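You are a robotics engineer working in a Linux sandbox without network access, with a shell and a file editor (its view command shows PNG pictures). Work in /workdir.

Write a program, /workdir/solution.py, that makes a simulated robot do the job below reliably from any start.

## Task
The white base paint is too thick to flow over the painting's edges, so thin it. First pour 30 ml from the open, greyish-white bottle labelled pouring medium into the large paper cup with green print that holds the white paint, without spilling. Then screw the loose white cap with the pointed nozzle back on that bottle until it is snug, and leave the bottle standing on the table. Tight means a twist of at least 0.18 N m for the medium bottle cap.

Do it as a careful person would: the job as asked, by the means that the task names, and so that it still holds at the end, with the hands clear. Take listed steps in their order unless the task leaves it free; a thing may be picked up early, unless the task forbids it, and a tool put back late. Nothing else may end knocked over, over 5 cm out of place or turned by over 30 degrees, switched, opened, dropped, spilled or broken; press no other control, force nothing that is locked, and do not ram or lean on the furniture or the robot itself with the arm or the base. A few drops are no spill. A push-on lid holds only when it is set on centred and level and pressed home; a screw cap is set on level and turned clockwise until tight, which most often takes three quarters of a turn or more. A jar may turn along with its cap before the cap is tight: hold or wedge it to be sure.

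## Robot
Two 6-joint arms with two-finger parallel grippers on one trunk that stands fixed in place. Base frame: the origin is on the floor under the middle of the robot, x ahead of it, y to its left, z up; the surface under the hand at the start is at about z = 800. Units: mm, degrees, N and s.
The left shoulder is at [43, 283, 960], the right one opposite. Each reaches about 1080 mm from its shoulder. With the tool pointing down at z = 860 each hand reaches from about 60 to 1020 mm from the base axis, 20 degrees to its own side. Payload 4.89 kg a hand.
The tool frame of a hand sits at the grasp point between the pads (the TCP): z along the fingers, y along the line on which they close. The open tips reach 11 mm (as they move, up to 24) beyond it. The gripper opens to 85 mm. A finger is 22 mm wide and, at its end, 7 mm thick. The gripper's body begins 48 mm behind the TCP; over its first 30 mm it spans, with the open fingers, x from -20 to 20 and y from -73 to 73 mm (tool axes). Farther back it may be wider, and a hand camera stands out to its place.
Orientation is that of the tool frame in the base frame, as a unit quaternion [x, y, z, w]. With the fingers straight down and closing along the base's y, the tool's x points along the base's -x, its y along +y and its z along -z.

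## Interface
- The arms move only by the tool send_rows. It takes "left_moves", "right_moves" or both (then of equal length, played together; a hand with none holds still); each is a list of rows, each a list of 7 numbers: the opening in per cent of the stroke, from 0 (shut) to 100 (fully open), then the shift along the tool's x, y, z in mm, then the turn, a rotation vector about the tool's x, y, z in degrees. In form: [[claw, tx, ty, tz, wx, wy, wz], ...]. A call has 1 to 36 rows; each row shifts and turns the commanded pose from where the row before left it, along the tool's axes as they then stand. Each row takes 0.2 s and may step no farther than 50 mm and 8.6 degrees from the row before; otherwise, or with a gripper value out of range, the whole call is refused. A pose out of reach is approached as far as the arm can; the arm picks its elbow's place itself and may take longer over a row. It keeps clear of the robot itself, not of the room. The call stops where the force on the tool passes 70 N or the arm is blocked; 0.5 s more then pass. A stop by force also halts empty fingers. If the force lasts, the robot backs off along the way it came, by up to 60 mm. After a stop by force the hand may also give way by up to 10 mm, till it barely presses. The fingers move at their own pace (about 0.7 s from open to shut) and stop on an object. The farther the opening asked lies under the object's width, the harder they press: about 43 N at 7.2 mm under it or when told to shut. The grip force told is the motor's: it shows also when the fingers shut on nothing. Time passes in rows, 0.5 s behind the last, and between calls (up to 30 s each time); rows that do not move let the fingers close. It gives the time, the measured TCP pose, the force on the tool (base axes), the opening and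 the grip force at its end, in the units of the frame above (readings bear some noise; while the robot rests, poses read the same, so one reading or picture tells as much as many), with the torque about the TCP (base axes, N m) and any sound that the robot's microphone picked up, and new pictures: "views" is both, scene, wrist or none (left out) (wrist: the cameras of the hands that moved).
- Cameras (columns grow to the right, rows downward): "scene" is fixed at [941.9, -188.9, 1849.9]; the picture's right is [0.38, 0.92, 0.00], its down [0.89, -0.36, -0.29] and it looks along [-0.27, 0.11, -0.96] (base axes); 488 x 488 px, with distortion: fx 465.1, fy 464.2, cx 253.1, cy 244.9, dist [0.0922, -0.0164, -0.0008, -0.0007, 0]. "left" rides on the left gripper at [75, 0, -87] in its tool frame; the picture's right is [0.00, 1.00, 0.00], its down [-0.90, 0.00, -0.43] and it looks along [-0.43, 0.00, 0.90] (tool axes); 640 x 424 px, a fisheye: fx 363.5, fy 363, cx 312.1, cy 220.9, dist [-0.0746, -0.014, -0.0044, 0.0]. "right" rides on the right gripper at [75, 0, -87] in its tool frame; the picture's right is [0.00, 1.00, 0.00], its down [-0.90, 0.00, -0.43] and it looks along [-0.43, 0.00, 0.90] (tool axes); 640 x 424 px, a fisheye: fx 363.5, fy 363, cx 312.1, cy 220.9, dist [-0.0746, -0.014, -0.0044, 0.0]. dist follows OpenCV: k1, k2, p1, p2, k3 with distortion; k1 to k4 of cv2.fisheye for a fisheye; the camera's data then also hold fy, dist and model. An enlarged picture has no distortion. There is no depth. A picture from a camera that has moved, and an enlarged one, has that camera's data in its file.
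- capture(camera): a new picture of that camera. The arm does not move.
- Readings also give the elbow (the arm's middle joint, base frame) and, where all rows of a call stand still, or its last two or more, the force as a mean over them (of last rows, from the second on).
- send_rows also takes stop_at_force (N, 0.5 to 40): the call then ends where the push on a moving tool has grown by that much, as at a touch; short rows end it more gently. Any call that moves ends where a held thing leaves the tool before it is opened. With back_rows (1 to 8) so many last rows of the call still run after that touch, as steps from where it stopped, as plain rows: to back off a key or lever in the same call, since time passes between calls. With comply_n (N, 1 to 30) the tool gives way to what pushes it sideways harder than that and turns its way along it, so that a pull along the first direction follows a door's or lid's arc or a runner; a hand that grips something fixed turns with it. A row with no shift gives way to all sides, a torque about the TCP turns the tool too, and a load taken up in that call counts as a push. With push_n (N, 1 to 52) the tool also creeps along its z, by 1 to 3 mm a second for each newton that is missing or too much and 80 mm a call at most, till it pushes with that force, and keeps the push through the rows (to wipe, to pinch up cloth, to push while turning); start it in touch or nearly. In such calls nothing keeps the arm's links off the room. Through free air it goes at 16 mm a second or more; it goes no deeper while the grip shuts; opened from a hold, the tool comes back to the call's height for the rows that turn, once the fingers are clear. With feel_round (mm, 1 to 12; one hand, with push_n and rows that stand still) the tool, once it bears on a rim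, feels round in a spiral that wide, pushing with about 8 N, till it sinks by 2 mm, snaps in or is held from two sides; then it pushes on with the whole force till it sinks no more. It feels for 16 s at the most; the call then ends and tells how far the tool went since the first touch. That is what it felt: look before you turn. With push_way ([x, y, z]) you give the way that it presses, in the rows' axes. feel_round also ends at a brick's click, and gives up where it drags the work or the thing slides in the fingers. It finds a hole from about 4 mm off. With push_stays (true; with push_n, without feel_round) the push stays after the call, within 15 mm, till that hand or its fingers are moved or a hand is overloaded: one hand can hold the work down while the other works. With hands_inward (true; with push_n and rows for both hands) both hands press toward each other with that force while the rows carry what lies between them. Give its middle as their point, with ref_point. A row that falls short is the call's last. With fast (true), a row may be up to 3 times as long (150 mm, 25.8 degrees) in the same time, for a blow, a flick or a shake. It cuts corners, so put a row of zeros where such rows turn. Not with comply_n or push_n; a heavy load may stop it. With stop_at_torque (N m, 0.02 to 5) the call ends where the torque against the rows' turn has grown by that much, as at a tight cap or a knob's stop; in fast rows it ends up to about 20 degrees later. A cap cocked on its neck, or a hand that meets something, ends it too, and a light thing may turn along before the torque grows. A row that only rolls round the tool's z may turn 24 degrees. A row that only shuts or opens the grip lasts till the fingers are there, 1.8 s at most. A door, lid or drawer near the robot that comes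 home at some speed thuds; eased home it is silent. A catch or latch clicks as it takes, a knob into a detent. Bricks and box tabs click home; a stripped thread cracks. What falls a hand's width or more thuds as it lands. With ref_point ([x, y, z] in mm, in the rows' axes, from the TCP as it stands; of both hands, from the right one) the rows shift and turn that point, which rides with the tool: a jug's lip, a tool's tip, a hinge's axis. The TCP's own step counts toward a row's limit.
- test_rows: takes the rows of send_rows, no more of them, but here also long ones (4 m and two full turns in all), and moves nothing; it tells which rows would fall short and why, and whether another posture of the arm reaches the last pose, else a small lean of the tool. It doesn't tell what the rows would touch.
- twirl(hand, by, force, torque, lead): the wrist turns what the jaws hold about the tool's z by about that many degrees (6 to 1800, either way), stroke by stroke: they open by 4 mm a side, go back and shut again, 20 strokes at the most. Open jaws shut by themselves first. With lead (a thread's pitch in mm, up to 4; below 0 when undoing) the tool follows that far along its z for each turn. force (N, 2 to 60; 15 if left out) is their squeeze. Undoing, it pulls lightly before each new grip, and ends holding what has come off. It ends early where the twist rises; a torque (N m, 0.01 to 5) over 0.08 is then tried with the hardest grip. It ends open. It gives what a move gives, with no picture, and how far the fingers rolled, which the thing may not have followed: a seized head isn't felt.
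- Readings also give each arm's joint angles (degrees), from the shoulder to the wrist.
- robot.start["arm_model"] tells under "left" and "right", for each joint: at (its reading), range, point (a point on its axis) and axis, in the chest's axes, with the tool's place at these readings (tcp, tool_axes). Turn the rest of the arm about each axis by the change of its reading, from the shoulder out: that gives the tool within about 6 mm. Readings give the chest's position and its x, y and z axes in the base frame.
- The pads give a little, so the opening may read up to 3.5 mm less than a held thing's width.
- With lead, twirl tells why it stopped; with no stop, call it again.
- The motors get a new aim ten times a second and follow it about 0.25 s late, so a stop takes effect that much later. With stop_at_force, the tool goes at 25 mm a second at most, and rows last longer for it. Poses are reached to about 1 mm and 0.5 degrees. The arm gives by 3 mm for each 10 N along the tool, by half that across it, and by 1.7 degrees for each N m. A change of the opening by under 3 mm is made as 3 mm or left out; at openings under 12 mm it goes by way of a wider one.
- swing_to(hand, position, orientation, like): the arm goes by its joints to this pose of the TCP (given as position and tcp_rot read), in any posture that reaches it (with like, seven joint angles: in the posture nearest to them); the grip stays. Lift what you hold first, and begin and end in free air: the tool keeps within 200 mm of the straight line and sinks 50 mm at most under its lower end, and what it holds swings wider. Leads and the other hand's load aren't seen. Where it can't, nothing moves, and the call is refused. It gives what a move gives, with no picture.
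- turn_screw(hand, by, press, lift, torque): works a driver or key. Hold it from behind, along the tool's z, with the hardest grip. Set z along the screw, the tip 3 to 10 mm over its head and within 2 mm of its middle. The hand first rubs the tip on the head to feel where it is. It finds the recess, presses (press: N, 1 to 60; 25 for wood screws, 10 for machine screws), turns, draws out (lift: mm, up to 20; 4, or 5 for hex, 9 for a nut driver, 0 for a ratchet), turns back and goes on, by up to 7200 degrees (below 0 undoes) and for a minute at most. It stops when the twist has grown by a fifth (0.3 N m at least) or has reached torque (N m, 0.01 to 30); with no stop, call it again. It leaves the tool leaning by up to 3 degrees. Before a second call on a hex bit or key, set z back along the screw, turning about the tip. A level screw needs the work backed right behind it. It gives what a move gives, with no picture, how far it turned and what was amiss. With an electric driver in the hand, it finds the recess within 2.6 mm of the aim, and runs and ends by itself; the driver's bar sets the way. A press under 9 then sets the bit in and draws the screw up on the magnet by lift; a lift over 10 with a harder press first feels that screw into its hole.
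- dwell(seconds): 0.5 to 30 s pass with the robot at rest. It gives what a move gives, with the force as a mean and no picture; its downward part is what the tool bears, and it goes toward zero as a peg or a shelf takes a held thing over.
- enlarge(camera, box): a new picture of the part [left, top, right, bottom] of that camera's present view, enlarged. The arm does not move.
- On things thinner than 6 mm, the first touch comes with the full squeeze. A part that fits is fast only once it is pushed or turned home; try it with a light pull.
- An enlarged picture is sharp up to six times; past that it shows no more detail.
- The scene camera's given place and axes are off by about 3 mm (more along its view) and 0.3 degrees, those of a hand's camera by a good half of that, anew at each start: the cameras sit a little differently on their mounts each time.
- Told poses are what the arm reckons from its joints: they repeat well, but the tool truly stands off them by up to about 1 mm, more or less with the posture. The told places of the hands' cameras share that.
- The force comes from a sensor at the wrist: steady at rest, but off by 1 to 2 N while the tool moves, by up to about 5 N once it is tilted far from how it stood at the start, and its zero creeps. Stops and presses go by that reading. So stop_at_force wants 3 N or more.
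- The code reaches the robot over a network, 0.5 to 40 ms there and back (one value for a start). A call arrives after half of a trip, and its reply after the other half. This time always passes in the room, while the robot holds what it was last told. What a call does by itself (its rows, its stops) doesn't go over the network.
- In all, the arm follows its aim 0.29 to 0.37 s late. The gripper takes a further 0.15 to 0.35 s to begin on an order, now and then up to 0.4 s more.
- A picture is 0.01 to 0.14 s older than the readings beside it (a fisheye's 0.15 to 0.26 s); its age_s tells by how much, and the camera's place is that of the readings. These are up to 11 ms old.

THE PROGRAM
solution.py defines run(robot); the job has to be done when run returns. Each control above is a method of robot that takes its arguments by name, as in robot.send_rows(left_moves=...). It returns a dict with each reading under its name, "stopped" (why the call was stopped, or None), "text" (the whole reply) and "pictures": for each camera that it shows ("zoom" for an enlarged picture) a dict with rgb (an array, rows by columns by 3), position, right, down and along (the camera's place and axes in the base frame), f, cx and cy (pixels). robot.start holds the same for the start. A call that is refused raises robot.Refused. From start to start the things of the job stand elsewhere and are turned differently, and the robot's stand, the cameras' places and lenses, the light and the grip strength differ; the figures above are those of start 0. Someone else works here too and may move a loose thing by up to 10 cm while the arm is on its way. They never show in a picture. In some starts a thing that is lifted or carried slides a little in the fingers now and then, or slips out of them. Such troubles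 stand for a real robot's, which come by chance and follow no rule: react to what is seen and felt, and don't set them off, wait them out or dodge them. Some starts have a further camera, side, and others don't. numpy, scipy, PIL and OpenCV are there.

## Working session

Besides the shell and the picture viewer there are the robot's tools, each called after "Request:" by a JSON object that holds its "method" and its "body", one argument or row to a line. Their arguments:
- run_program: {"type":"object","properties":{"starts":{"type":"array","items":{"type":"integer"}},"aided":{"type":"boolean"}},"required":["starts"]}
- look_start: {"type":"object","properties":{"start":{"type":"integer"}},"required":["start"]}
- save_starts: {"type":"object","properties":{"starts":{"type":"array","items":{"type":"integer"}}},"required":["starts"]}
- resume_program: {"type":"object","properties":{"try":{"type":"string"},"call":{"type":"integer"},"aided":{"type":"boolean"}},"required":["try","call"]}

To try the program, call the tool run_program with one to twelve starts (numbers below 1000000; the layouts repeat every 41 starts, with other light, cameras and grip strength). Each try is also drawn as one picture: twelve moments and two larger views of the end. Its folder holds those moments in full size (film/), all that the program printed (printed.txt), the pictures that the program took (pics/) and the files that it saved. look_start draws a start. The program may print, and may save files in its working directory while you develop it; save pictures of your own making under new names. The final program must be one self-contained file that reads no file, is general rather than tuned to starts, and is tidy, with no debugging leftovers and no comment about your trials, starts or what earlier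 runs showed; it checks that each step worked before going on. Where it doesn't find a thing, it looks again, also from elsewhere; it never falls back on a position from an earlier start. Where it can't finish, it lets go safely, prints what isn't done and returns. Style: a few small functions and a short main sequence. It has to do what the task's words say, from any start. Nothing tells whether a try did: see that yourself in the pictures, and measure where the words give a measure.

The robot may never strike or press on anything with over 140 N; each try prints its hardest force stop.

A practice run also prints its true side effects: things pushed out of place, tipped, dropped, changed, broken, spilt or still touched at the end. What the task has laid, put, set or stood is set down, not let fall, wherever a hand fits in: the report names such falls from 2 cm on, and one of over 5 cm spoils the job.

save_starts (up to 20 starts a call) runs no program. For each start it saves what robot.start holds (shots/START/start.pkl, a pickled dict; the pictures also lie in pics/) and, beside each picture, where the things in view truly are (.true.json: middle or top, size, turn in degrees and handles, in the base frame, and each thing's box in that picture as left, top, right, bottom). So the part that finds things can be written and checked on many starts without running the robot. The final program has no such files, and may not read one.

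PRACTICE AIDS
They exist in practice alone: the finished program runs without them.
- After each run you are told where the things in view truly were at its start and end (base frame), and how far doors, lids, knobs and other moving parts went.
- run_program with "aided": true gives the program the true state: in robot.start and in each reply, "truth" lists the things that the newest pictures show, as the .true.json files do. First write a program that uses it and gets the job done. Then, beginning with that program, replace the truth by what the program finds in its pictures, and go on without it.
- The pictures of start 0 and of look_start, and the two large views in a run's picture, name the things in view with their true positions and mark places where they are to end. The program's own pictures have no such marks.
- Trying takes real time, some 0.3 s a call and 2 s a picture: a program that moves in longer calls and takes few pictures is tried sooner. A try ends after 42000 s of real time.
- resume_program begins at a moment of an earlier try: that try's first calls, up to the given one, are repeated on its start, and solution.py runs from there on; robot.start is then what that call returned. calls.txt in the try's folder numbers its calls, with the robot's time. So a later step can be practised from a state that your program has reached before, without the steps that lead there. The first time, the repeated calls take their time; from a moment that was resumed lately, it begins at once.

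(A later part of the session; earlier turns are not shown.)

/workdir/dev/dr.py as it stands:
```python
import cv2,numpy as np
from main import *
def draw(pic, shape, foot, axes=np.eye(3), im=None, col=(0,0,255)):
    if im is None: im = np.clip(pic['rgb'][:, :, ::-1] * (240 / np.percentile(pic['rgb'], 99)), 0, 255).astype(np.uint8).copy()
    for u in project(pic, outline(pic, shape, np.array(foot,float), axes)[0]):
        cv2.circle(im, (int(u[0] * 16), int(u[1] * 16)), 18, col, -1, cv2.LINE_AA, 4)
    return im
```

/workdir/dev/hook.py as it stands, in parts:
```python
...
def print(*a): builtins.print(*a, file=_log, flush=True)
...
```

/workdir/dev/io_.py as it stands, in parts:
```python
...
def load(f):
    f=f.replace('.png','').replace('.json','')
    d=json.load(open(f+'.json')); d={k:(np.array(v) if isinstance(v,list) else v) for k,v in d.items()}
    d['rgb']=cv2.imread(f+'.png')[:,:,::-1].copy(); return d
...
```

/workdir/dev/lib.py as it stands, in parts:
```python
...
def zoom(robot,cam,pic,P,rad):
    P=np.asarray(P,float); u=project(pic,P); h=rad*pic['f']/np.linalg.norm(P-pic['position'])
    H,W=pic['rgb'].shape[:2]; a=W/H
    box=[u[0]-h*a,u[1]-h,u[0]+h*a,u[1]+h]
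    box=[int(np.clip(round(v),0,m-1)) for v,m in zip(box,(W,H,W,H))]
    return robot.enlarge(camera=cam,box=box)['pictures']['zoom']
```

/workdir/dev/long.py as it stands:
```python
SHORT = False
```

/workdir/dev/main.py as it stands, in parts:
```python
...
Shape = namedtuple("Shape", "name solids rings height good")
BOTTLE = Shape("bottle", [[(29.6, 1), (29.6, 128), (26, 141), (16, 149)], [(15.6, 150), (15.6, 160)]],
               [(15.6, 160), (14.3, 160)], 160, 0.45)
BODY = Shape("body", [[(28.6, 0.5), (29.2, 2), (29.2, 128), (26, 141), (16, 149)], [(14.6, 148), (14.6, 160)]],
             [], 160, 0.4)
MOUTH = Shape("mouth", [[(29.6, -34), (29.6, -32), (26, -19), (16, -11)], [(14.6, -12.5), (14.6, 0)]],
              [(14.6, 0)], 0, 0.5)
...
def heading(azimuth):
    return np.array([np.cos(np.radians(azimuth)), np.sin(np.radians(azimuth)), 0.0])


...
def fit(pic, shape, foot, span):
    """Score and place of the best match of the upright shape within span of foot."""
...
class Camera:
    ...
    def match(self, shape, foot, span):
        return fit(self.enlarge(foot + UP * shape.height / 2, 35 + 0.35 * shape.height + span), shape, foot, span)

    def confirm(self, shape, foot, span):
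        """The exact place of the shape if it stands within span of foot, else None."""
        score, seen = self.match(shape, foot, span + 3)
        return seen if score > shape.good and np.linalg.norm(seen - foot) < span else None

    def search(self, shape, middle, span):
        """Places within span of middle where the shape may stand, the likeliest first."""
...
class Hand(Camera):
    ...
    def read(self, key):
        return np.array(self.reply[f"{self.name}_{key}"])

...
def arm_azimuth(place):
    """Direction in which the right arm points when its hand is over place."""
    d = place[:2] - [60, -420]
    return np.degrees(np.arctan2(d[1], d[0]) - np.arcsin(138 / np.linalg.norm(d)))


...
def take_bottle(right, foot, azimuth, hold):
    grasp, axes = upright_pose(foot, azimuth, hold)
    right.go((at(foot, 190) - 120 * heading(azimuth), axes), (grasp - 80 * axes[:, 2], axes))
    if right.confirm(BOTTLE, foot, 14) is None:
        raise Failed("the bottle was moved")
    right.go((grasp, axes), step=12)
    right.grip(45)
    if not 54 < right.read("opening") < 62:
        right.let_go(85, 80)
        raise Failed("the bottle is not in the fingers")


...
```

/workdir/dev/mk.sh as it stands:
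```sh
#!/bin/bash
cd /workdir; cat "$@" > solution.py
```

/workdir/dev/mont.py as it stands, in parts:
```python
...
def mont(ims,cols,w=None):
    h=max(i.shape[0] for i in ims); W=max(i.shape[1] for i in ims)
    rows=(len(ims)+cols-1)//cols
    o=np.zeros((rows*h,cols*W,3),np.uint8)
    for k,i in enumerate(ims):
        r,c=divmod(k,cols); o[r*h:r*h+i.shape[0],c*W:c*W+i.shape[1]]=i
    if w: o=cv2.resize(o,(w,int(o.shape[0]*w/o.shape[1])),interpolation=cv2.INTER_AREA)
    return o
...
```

```bash
cd /workdir; python3 dev/sum.py 024; head -20 runs/024_start29/log.txt | cut -c1-200; head -12 runs/024_start31/log.txt | cut -c1-200; ls runs/024_start29/pics | head -30; head -30 runs/024_start29/calls.txt | cut -c1-160
```

```text
== 024_start20 n17 85.0:0.1 87.5:1.7 88.7:6.4 89.5:11.7 90.2:19.1 90.0:24.1 89.7:26.7 89.7:28.7 89.8:30.5 | final 30.7 touch 151.2 seat 151.2 twirl 248.0 149.2 | hold s 0.60 err [4 1 3] ch 0
== 024_start26 n20 85.0:-0.1 87.5:2.5 *86.6:3.0 87.8:4.1 89.0:7.2 90.1:15.2 90.1:20.6 90.1:23.8 90.1:25.2 90.3:26.6 90.5:28.4 90.6:30.3 | final 30.8 touch 160.6 seat 151.8 twirl 245.0 148.1 | hold s 0.62 err [2 1 2] ch 3
== 024_start27 n18 85.5:-0.2 88.0:1.2 90.5:13.0 90.1:17.2 90.6:21.9 90.5:24.7 90.6:27.1 90.6:28.3 90.8:30.6 | final 30.5 touch 159.6 seat 151.2 twirl 246.0 148.7 | hold s 0.57 err [7 1 4] ch 2
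== 024_start28 n19 *87.0:-0.1 89.5:6.3 90.0:11.6 90.7:17.4 90.9:22.1 90.9:24.8 90.9:36.7 | final 37.0 touch 159.7 seat 151.3 twirl 250.0 148.7 | hold s 0.65 err [2 1 2] ch 8
== 024_start29 n0  |   err  ch 0
   Trying again: the bottle was moved
   Trying again: the bottle was moved
   Trying again: the bottle was moved
   Not done: the bottle was moved. Poured 0 of 30 ml; the cap is not known to be tight.
== 024_start30 n19 88.0:-0.2 90.5:2.8 91.5:9.1 92.1:15.0 92.5:21.4 92.2:23.9 92.4:25.6 92.5:27.7 92.5:29.1 | final 29.1 touch 159.2 seat 150.5 twirl 246.0 148.5 | hold s 0.59 err [2 1 3] ch 1
== 024_start31 n0  |   err  ch 0
   Trying again: the bottle was moved
   Trying again: the bottle was moved
   Trying again: the bottle was moved
   Not done: the bottle was moved. Poured 0 of 30 ml; the cap is not known to be tight.
== 024_start32 n19 86.5:0.3 89.0:7.0 89.5:12.1 90.2:18.6 90.2:23.1 90.1:26.2 90.0:27.6 90.2:29.5 | final 29.5 touch 159.4 seat 150.7 twirl 248.0 148.1 | hold s 0.58 err [3 1 2] ch 6
#12 fit bottle s 0.87 at [931.4  18.2 800. ] moved 2 err [-2.6  2.2] cam z 1768
#13 fit bottle s 0.70 at [744.3 101.1 800. ] moved 1 err [-189.7   85.1] cam z 1768
#14 fit bottle s 0.62 at [1026. -220.  800.] moved 4 err [  92. -236.] cam z 1768
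#15 fit bottle s 0.43 at [937.5 157.6 800. ] moved 0 err [  3.5 141.6] cam z 1768
#16 fit bottle s 0.34 at [ 759.3 -305.5  800. ] moved 1 err [-174.7 -321.5] cam z 1768
#19 fit bottle s 0.86 at [937.8  16.3 800. ] moved 7 err [3.8 0.3] cam z 1097
#22 fit bottle s 0.43 at [934.8  15.6 800. ] moved 3 err [ 0.8 -0.4] cam z 962
Trying again: the bottle was moved
#33 fit bottle s 0.86 at [931.4  18.2 800. ] moved 2 err [-2.6  2.2] cam z 1768
#34 fit bottle s 0.71 at [744.3 101.1 800. ] moved 1 err [-189.7   85.1] cam z 1768
#35 fit bottle s 0.60 at [1025.7 -220.   800. ] moved 3 err [  91.7 -236. ] cam z 1768
#36 fit bottle s 0.40 at [937.5 157.7 800. ] moved 0 err [  3.5 141.7] cam z 1768
#37 fit bottle s 0.44 at [836.7  16.5 800. ] moved 2 err [-97.3   0.5] cam z 1768
#40 fit bottle s 0.86 at [938.1  15.9 800. ] moved 7 err [ 4.1 -0.1] cam z 1097
#43 fit bottle s 0.41 at [938.   14.4 800. ] moved 2 err [ 4.  -1.6] cam z 962
Trying again: the bottle was moved
#54 fit bottle s 0.86 at [931.4  18.2 800. ] moved 2 err [-2.6  2.2] cam z 1768
#55 fit bottle s 0.71 at [744.3 101.1 800. ] moved 1 err [-189.7   85.1] cam z 1768
#56 fit bottle s 0.61 at [1026.  -220.1  800. ] moved 4 err [  92.  -236.1] cam z 1768
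#57 fit bottle s 0.41 at [937.5 157.7 800. ] moved 0 err [  3.5 141.7] cam z 1768
#12 fit bottle s 0.85 at [1016.4  -92.   800. ] moved 1 err [0.4 1. ] cam z 1811
#13 fit bottle s 0.62 at [778.5  60.6 800. ] moved 1 err [-237.5  153.6] cam z 1811
#14 fit bottle s 0.34 at [971.1 117.3 800. ] moved 3 err [-44.9 210.3] cam z 1811
#15 fit bottle s 0.44 at [923.2 -63.4 800. ] moved 2 err [-92.8  29.6] cam z 1811
#16 fit bottle s 0.34 at [1062.6 -267.6  800. ] moved 0 err [  46.6 -174.6] cam z 1811
#19 fit bottle s 0.76 at [1016.4  -91.   800. ] moved 1 err [0.4 2. ] cam z 1098
#22 fit bottle s 0.38 at [1010.9  -90.3  800. ] moved 6 err [-5.1  2.7] cam z 962
Trying again: the bottle was moved
#33 fit bottle s 0.87 at [1016.6  -91.8  800. ] moved 1 err [0.6 1.2] cam z 1811
#34 fit bottle s 0.61 at [778.5  60.6 800. ] moved 1 err [-237.5  153.6] cam z 1811
#35 fit bottle s 0.33 at [972.1 117.  800. ] moved 3 err [-43.9 210. ] cam z 1811
#36 fit bottle s 0.45 at [923.2 -63.4 800. ] moved 2 err [-92.8  29.6] cam z 1811
000_left.json
000_left.png
000_right.json
000_right.png
000_scene.json
000_scene.png
000_side.json
000_side.png
003_zoom.json
003_zoom.png
004_zoom.json
004_zoom.png
006_zoom.json
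006_zoom.png
007_zoom.json
007_zoom.png
008_zoom.json
008_zoom.png
009_zoom.json
009_zoom.png
010_zoom.json
010_zoom.png
011_zoom.json
011_zoom.png
012_zoom.json
012_zoom.png
013_zoom.json
013_zoom.png
014_zoom.json
014_zoom.png
1 2.7 s send_rows
2 4.8 s send_rows
3 4.8 s enlarge
4 5.1 s enlarge
5 5.4 s enlarge
6 5.6 s enlarge
7 5.9 s enlarge
8 6.2 s enlarge
9 6.4 s enlarge
10 6.7 s enlarge
11 7.0 s enlarge
12 7.2 s enlarge
13 7.3 s enlarge
14 7.4 s enlarge
15 7.5 s enlarge
16 7.5 s enlarge
17 7.6 s test_rows
18 12.3 s send_rows
19 12.3 s enlarge
20 12.4 s test_rows
21 14.9 s send_rows
22 14.9 s enlarge
23 20.3 s send_rows
24 20.3 s enlarge
25 20.6 s enlarge
26 20.8 s enlarge
27 21.0 s enlarge
28 21.3 s enlarge
29 21.5 s enlarge
30 21.8 s enlarge
```

```bash
cd /workdir/dev; python3 - <<'EOF'
from t20 import *
from dr import draw; from mont import mont
ims=[]
for s,p in ((29,(934,16)),(31,(1016,-93)),(30,(998,-27))):
    for n in (19,22):
        f=[f for f in sorted(glob.glob(f'../runs/024_start{s}/pics/*zoom.png')) if load(f)['position'][2]<1200][0 if n==19 else 1]
        pic=load(f); ims.append(cv2.resize(draw(pic,BOTTLE,np.r_[p,800.]),(500,500)))
cv2.imwrite('../v/b.png',mont(ims[::2]+ims[1::2],3))
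EOF
cd ..; grep -h "fit bottle.*cam z \(9[0-9][0-9]\|8[0-9][0-9]\)$" runs/02[34]*/log.txt | awk '{print $5}' | tr '\n' ' '; echo; grep -v "fit c\|fit b\|vol" runs/024_start28/log.txt | tail -42 | cut -c1-150
```

```text
0.55 0.86 0.90 0.97 0.93 0.91 0.92 0.80 0.81 0.86 0.56 0.82 0.91 0.89 1.10 0.90 0.88 1.04 0.97 0.88 0.58 0.79 0.86 0.50 0.90 0.91 0.77 0.85 0.86 0.69 0.93 0.92 1.03 0.81 0.79 0.51 1.05 1.07 0.43 0.41 0.42 0.43 0.97 1.08 0.99 0.38 0.39 0.41 0.39 0.53 0.97 1.06 
#99 74.0:-0.2
#100 hold s 0.78 [76. -2. 30.] was [75.  -3.  30.5] err [-0.5 -0.9 -0.4] tilt 64 64 u 0.82 
#103 76.5:-0.3
#104 hold s 0.83 [75.5 -3.5 31. ] was [75.  -3.  30.5] err [-1.6 -0.7 -0.1] tilt 66 66 u 0.81 
#107 79.0:0.0
#108 hold s 0.81 [76.  -3.  31.5] was [75.  -3.  30.5] err [-1.2 -0.8 -0.3] tilt 69 69 u 0.79 
#111 81.5:0.0
#112 hold s 0.78 [76.  -3.5 31. ] was [75.  -3.  30.5] err [-2.2 -0.4 -0. ] tilt 72 71 u 0.79 
#115 84.0:-0.2
#116 hold s 0.78 [76.  -2.5 30.5] was [75.  -3.  30.5] err [-0.5 -0.1 -0.3] tilt 74 73 u 0.78 
#119 86.5:-0.2
#120 hold s 0.85 [77.5 -2.  35. ] was [75.  -3.  30.5] err [-0.8 -0.9 -0.6] tilt 75 75 u 0.54 CHANGE
#123 87.0:-0.1
#124 hold s 0.82 [77.5 -2.  34.5] was [77.5 -2.  35. ] err [-0.9 -0.  -0.2] tilt 77 77 u 0.84 
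#127 89.5:6.3
#128 hold s 0.83 [77.5 -2.5 35.5] was [77.5 -2.  35. ] err [-2.  -0.7 -0.3] tilt 79 80 u 0.83 
#131 90.0:11.6
#132 hold s 0.81 [78. -2. 35.] was [77.5 -2.  35. ] err [-1.6 -0.6 -1.3] tilt 80 80 u 0.81 
#133 t200 INHAND bottle [-1.7  0.4 -2. ] tilt 81 open 55.5
#135 90.7:17.4
#136 hold s 0.74 [78.5 -1.  34.5] was [77.5 -2.  35. ] err [ 0.2  0.2 -1.1] tilt 81 81 u 0.85 
#139 90.9:22.1
#140 hold s 0.82 [77.5 -1.5 34.5] was [77.5 -2.  35. ] err [-1.2 -0.3 -0.3] tilt 81 81 u 0.85 
#143 90.9:24.8
#144 hold s 0.79 [78.  -1.  34.5] was [77.5 -2.  35. ] err [-0.6 -0.2 -0.8] tilt 81 81 u 0.79 
#145 t224 INHAND bottle [-6.6  0.6 -1.2] tilt 83 open 55.9
#147 90.9:36.7
#149 final 37.0
#152 hold s 0.82 [73.5 -0.  31. ] was [77.5 -2.  35. ] err [-1.6  0.2  0.8] tilt 4 4 u 0.46 CHANGE
#153 t245 INHAND bottle [-2.   0.8 -1.2] tilt 1 open 55.5
#154 hold s 0.79 [77.5 -1.  32.5] was [73.5 -0.  31. ] err [-1.1 -0.8  0.2] tilt 1 1 u 0.56 CHANGE
#155 t249 INHAND bottle [ 1.8  0.3 -1.1] tilt 1 open 55.5
#156 hold s 0.89 [79.5 -3.  33. ] was [77.5 -1.  32.5] err [-1.1 -0.3  1.4] tilt 0 1 u 0.70 CHANGE
#166 t265 INHAND bottle [-13.1   0.3  -2.8] tilt 0 open 55.5
#190 t286 INHAND cap [ 0.5 -0.2  0.4] tilt 0 open 36.9
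#192 fit mouth s 1.11 at [439.7 201.5 960. ] moved 2 err [-2.3 -0.5] cam z 1131
#195 touch 159.7
#196 seat 151.3
#199 twirl STOPPED the twist at the wrist rose to the torque asked for
#199 [twirl 250.0 148.70000000000005
Poured 37 ml; the cap is tight.
END {'pouring medium bottle': ([442.0, 202.0, 880.0], 0, [800.0, 960.0]), 'large white paint cup': ([865.0, -89.0, 842.0], 0, [800.0, 884.0]), 'medium
```

View /workdir/v/b.png

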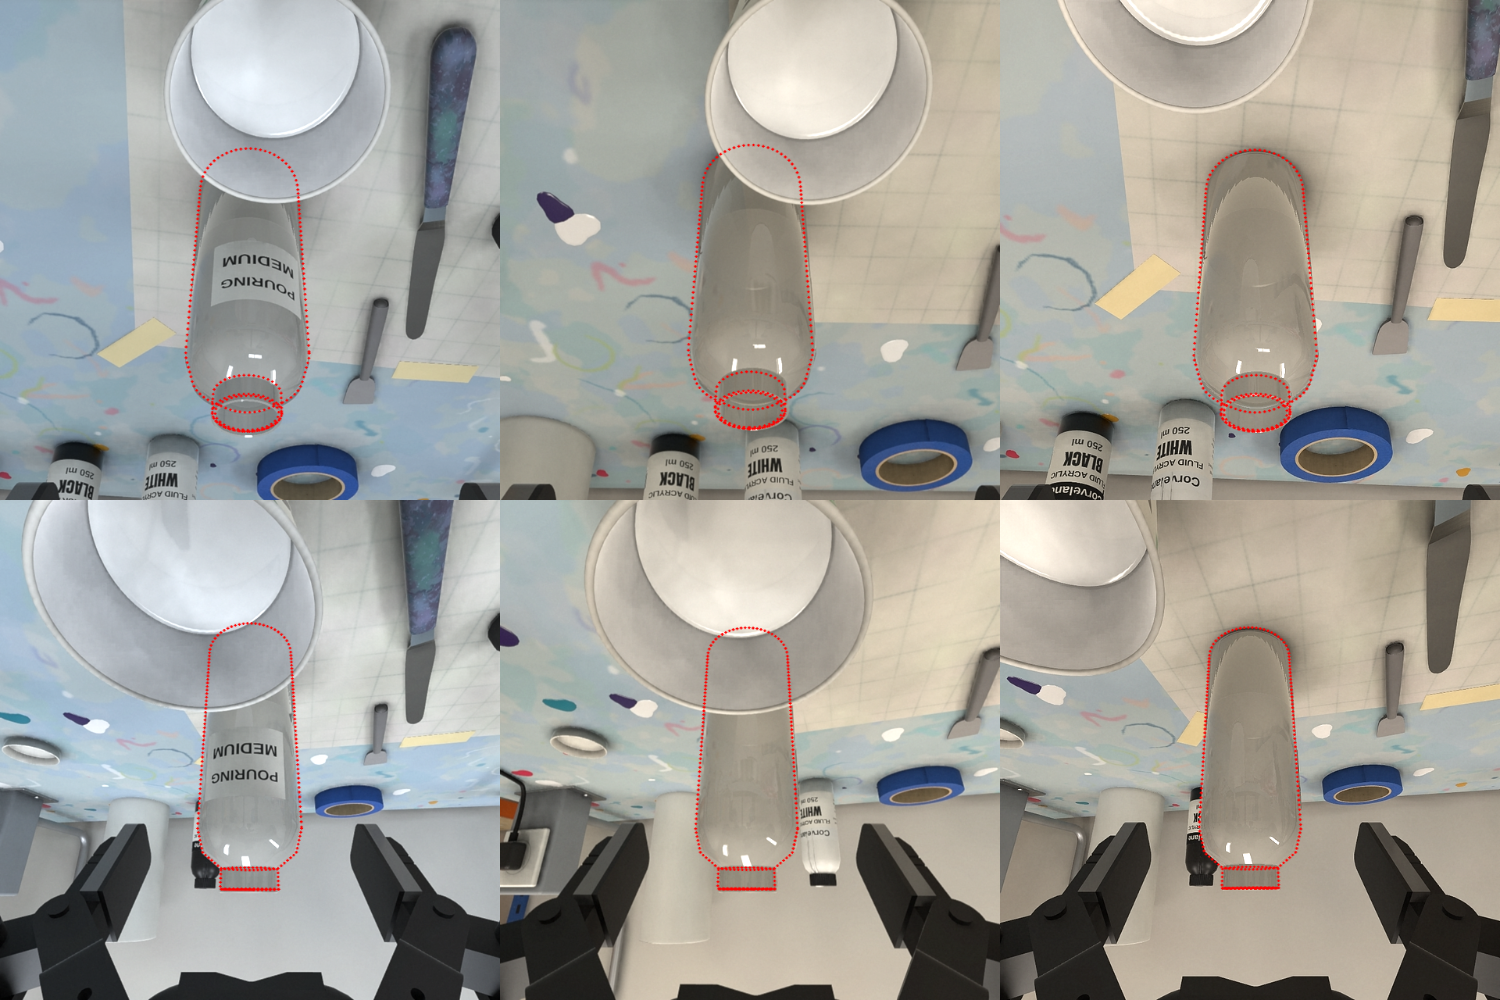

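```bash
cd /workdir/dev; cat > t29.py <<'EOF'
from t20 import *
import re
U1=Shape('u',[[(29.4,70),(29.4,128),(26,141),(16,149)],[(14.8,149),(14.8,160)]],[],160,.4)
U2=Shape('u',[[(29.4,90),(29.4,128),(26,141),(16,149)],[(14.8,149),(14.8,160)]],[],160,.4)
rng=np.random.default_rng(0)
for d in sorted(glob.glob('../runs/02[34]*')):
    L=[l for l in open(d+'/log.txt') if re.search(r'fit bottle.*cam z 9[3-9]\d$',l.strip())]
    if not L: print(d,'none'); continue
    m=re.match(r'#(\d+) fit bottle s (\S+) at \[(.*?)\] moved \S+ err \[(.*?)\]',L[0]); p=np.array(m[3].split(),float); true=p-np.r_[np.array(m[4].split(),float),0]
    f=[f for f in sorted(glob.glob(d+'/pics/*zoom.json')) if 930<json.load(open(f))['position'][2]<1000][0]; pic=load(f); out=[]
    for S in (BOTTLE,BODY,U1,U2):
        s,q=fit(pic,S,true+[2,-2,0],17); neg=[]
        for k in range(6):
            a=rng.uniform(0,360); c=true+heading(a)*rng.uniform(25,60); s2,q2=fit(pic,S,c,17)
            neg.append(s2 if np.linalg.norm(q2-c)<14 else 0)
        out.append('%.2f %5.1f %5.1f neg %.2f'%(s,*(q-true)[:2],max(neg)))
    print(d[8:].ljust(12),' | '.join(out))
EOF
python3 t29.py
```

```text
023_start18  0.55   2.7  -2.8 neg 0.00 | 0.68   2.0  -2.5 neg 0.00 | 0.50   6.0  -3.4 neg 0.15 | 0.52   6.6  -3.8 neg 0.28
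023_start19  0.90   7.2  -3.8 neg 0.00 | 0.78  -5.9   1.5 neg 0.24 | 0.59   9.1  -3.8 neg 0.46 | 0.51  -7.4   3.5 neg 0.34
023_start20  0.80   0.2  -1.6 neg 0.62 | 0.90  -2.2  -1.0 neg 0.00 | 0.67  -2.5  -1.0 neg 0.34 | 0.62  -9.2   0.5 neg 0.38
023_start21  0.53  -0.2  -1.1 neg 0.00 | 0.67  -4.0  -0.2 neg 0.50 | 0.33  -1.0  -0.8 neg 0.17 | 0.32  -1.3  -0.7 neg 0.19
023_start22  0.90   1.9   0.7 neg 0.00 | 0.94   2.3  -0.1 neg 0.00 | 0.71  -1.7   1.5 neg 0.31 | 0.69  -1.2   1.2 neg 0.23
023_start23  1.04   2.2   0.2 neg 0.13 | 0.85   2.5   0.9 neg 0.21 | 0.54   1.0   1.5 neg 0.00 | 0.53  -4.3   2.1 neg 0.18
023_start24  0.58  -1.3   2.5 neg 0.27 | 0.69  -4.2   3.3 neg 0.37 | 0.44  -3.5   3.0 neg 0.11 | 0.39  -3.4   2.9 neg 0.37
023_start25  0.51  -4.1   0.1 neg 0.17 | 0.57  -2.8  -1.0 neg 0.25 | 0.45  -3.0  -1.1 neg 0.14 | 0.42   4.2  -4.1 neg 0.09
024_start20  0.77   0.5  -1.7 neg 0.00 | 0.88  -2.4  -1.0 neg 0.36 | 0.68  -2.0  -1.2 neg 0.36 | 0.59  -9.2   0.4 neg 0.00
024_start26  0.69  -0.7   0.9 neg 0.51 | 0.81  -4.1   1.9 neg 0.33 | 0.36  -1.6   0.9 neg 0.23 | 0.34   1.7   0.7 neg 0.32
024_start27  1.03   4.6  -3.6 neg 0.00 | 1.00   4.0  -3.7 neg 0.24 | 0.65  -1.3  -1.1 neg 0.00 | 0.66  -2.6  -0.4 neg 0.00
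024_start28  0.51  -5.3   0.1 neg 0.00 | 0.57  -4.4  -1.0 neg 0.13 | 0.67  -4.0  -1.0 neg 0.00 | 0.67  -3.4  -1.1 neg 0.09
024_start29  0.43   0.8  -0.4 neg 0.00 | 0.53   2.4  -1.5 neg 0.41 | 0.69   3.1  -1.4 neg 0.39 | 0.66   6.6  -1.5 neg 0.17
024_start30  0.97   0.1   0.2 neg 0.79 | 0.96  -4.6   1.8 neg 0.00 | 0.86  -4.6   1.8 neg 0.00 | 0.80  -4.5   1.8 neg 0.39
024_start31  0.38  -5.2   2.7 neg 0.00 | 0.45  -4.7   3.0 neg 0.26 | 0.62   1.5  -0.4 neg 0.26 | 0.65   0.7  -0.1 neg 0.23
024_start32  0.53  -4.2   1.6 neg 0.10 | 0.66  -6.7   2.1 neg 0.46 | 0.68  -2.5   0.6 neg 0.20 | 0.59  -3.7   1.0 neg 0.12
```

```bash
cd /workdir/dev; cat > t30.py <<'EOF'
import re,glob,numpy as np
from scipy.optimize import least_squares
runs=[]
for d in sorted(glob.glob('../runs/02[1-4]*')):
    try: T=open(d+'/log.txt').read()
    except OSError: continue
    P=[tuple(map(float,m)) for m in re.findall(r'#\d+ ([\d.]+):(-?[\d.]+)\n',T)]
    if len(P)<8 or T.count('INHAND bottle')>4 or min(v for _,v in P)<-1: continue
    k=next(i for i,(p,v) in enumerate(P) if v>1); runs.append((d,P[k-1:]))
def profile(rows,tau=0.12):
    t=np.arange(0,0.2*len(rows)+.6,.02); x=np.interp(t,0.2*np.arange(len(rows)+1),np.r_[10,rows]); y=[10.]
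    for v in x: y.append(y[-1]+(v-y[-1])*.02/tau)
    return np.array(y)
OLD=profile([7,5,3,1.7,.8,.3,0,0,0,5,10])
def nod(prof,peak,V,th,k,p,c):
    for d in prof: V+=.02*k*max(0,peak-d-th-c*V)**p
    return V
def res(x):
    r=[]
    for (d,P),th in zip(runs,x[3:]):
        V=0
        for peak,v in P:
            r.append(nod(OLD,peak,V,th,*x[:3])-v); V=max(v,0)
    return r
x=least_squares(res,np.r_[2,1.5,.1,[P[1][0]-1.5 for _,P in runs]],loss='soft_l1').x
print(len(runs),x.round(2),np.std(res(x)))
for rows in ([7,5,3,1.7,.8,.3,0,0,0,5,10],[6,3,1,0,5,10],[5,0,5,10],[3,0,7,10],[2,0,0,8,10]):
    pr=profile(rows); e=np.arange(0,15,.1); v=np.array([nod(pr,a,0,0,*x[:3]) for a in e]); e2=np.interp(2.5,v,e)
    print(rows,'excess for 2.5 ml %.1f'%e2,'+1,+2,+3 deg:',np.interp(e2+np.array([1,2,3]),e,v).round(1))
EOF
python3 t30.py; grep -h "INHAND bottle" ../runs/024_start{26,28,32}/log.txt ../runs/023_start{19,22}/log.txt | cut -c1-80 | awk '{printf "%s %s %s %s %s %s %s %s %s; ", $1,$2,$5,$6,$7,$8,$9,$10,$11} END{print ""}'
```

```text
8 [0.000e+00 8.410e+00 8.000e-02 8.141e+01 7.948e+01 7.898e+01 7.902e+01
 7.973e+01 8.008e+01 8.032e+01 8.218e+01] 0.6503558723900283
[7, 5, 3, 1.7, 0.8, 0.3, 0, 0, 0, 5, 10] excess for 2.5 ml 8.2 +1,+2,+3 deg: [ 6.  12.1 20.5]
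[6, 3, 1, 0, 5, 10] excess for 2.5 ml 9.9 +1,+2,+3 deg: [ 5.7 11.1 18.8]
[5, 0, 5, 10] excess for 2.5 ml 11.5 +1,+2,+3 deg: [ 5.5 10.7 18. ]
[3, 0, 7, 10] excess for 2.5 ml 11.3 +1,+2,+3 deg: [ 5.5 10.6 17.9]
[2, 0, 0, 8, 10] excess for 2.5 ml 9.6 +1,+2,+3 deg: [ 5.6 10.9 18.5]
#24 t19 [ 4.6 0.2 11.5] tilt 0 open; #40 t51 [-12.9 0.5 -3.3] tilt 0 open 57.1; #170 t271 [-13.1 0.1 -3.7] tilt 0 open 56.9; #24 t19 [ 4.4 0.6 11. ] tilt 0; #31 t38 [ 6.3 -0.5 10.6] tilt 1 open; #40 t52 [-12.6 0.4 -4.2] tilt 0 open 55.9; #67 t78 [-5.2 0.4 -3.8] tilt 25 open 55.5; #74 t89 [-2.9 1. -3.4] tilt 50 open 55.5; #133 t200 [-1.7 0.4 -2. ] tilt 81 open; #145 t224 [-6.6 0.6 -1.2] tilt 83 open 55.9; #153 t245 [-2. 0.8 -1.2] tilt 1 open 55.5; #155 t249 [ 1.8 0.3 -1.1] tilt 1 open; #166 t265 [-13.1 0.3 -2.8] tilt 0 open 55.5; #24 t20 [ 3.6 -0.2 12.3] tilt 0 open; #40 t52 [-12.5 0. -5.8] tilt 0 open 56.8; #43 t61 [-9. 0.5 -5.8] tilt 2 open 56.4; #64 t75 [-5.2 -0.1 -5.6] tilt 2 open 56.0; #149 t237 [-0.7 -0.1 -5.5] tilt 2 open 56.0; #153 t248 [ 4.3 0.3 -4.4] tilt 0 open; #155 t251 [10.2 -0.4 -1.2] tilt 3 open 56.0; #166 t268 [-12.4 -0.2 -6.2] tilt 0 open 56.4; #24 t19 [ 3.5 0.3 11.4] tilt 0 open; #27 t30 [ 7.8 0.3 16. ] tilt 2; #39 t48 [-14. 0.1 -3. ] tilt 0 open; #40 t51 [53.1 -0.6 34.6] tilt 3 open 57.2; #64 t77 [62.7 -0.3 39. ] tilt 4 open; #82 t100 [-14.6 0.6 -2.6] tilt 0 open 57.2; #96 t122 [-7.8 0.4 -1.9] tilt 54 open 56.9; #119 t162 [-4.6 0.7 -1.5] tilt 61 open 56.9; #155 t227 [-6.3 0.3 -0.2] tilt 81 open 56.9; #167 t249 [-5.1 -0.2 1.8] tilt 81 open 56.9; #203 t317 [-1.8 0. 2.5] tilt 2 open 56.9; #207 t327 [ 2.2 -0.4 2.6] tilt 3 open; #219 t345 [-12.5 0.6 -3.2] tilt 0 open 56.9; #24 t19 [ 6.3 1. 11.2] tilt 0 open; #25 t22 [22. 0.1 35.1] tilt 1 open 57.7; #55 t53 [ 5.8 0.8 11. ] tilt 0; #58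 t64 [13.8 0.5 19.5] tilt 4 open 57.0; #70 t81 [-12.1 -0.1 -6.1] tilt 0 open 57.0; #72 t89 [-8.2 0.3 -6.3] tilt 2 open 56.2; #126 t155 [-6.2 0.1 -4.9] tilt 66 open 57.0; #134 t169 [-4.6 0.4 -3.5] tilt 71 open 57.0; #162 t220 [-7.5 -0.1 -0.6] tilt 80 open 57.0; #165 t227 [-4.3 0.5 -0.6] tilt 3 open 57.0; #170 t241 [3.1 0.6 2. ] tilt 2 open; #182 t258 [-11.1 0.8 -7.7] tilt 0 open 56.2; /workdir/dev/t30.py:16: RuntimeWarning: overflow encountered in scalar power
  for d in prof: V+=.02*k*max(0,peak-d-th-c*V)**p
/workdir/dev/t30.py:16: RuntimeWarning: divide by zero encountered in scalar power
  for d in prof: V+=.02*k*max(0,peak-d-th-c*V)**p
```

```bash
cd /workdir/dev; python3 - <<'EOF'
s=open('main.py').read()
def rep(a,b):
    global s
    assert s.count(a)==1,(s.count(a),a)
    s=s.replace(a,b)
rep('''BODY = Shape("body", [[(28.6, 0.5), (29.2, 2), (29.2, 128), (26, 141), (16, 149)], [(14.6, 148), (14.6, 160)]],
             [], 160, 0.4)
''','''SHOULDER, NECK = [(29.2, 128), (26, 141), (16, 149)], [(14.6, 148), (14.6, 160)]
BODY = Shape("bottle", [[(28.6, 0.5), (29.2, 2)] + SHOULDER, NECK], [], 160, 0.4)
UPPER_BODY = Shape("bottle", [[(29.2, 70)] + SHOULDER, NECK], [], 160, 0.45)    # what shows over the cup
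''')
rep('''    if right.confirm(BOTTLE, foot, 14) is None:
''','''    if all(right.confirm(shape, foot, 14) is None for shape in (BODY, UPPER_BODY)):
''')
open('main.py','w').write(s)
import json,glob,numpy as np
from main import arm_azimuth
R=[]
for k in range(41):
    T={}
    for f in glob.glob(f'../shots/{k}/pics/*.true.json'):
        j=json.load(open(f)); 
        for t in (j if isinstance(j,list) else j.get('things',j.get('truth',[]))): T[t['name']]=t
    b=np.array(T['pouring medium bottle']['centre']); c=np.array(T['large white paint cup']['centre']); d=(b-c)[:2]
    R.append((round(np.linalg.norm(d)),k,round(np.degrees(np.arctan2(d[1],d[0]))),round(arm_azimuth(b)),b[:2].tolist()))
for r in sorted(R)[:12]: print(r)
print('far',sorted(R,key=lambda r:-np.hypot(r[4][0]-43,r[4][1]+283))[:5])
EOF
./mk.sh dev/main.py dev/long.py dev/hook.py
```

```text
(97, 31, -14, 11, [1016.0, -93.0])
(101, 8, -28, 12, [954.0, -86.0])
(102, 29, 2, 18, [934.0, 16.0])
(106, 13, 12, 16, [978.0, -18.0])
(106, 34, 0, 16, [948.0, -30.0])
(107, 17, -10, 14, [970.0, -57.0])
(108, 37, -2, 12, [980.0, -85.0])
(108, 40, 31, 18, [1028.0, 32.0])
(109, 14, -9, 14, [973.0, -57.0])
(115, 1, 1, 9, [978.0, -129.0])
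(115, 6, 12, 16, [984.0, -20.0])
(116, 18, 19, 11, [1004.0, -99.0])
far [(108, 40, 31, 18, [1028.0, 32.0]), (136, 36, 1, 11, [1057.0, -84.0]), (129, 39, 11, 15, [1006.0, -20.0]), (161, 7, 17, 14, [1008.0, -38.0]), (158, 0, -21, 13, [1010.0, -51.0])]
```

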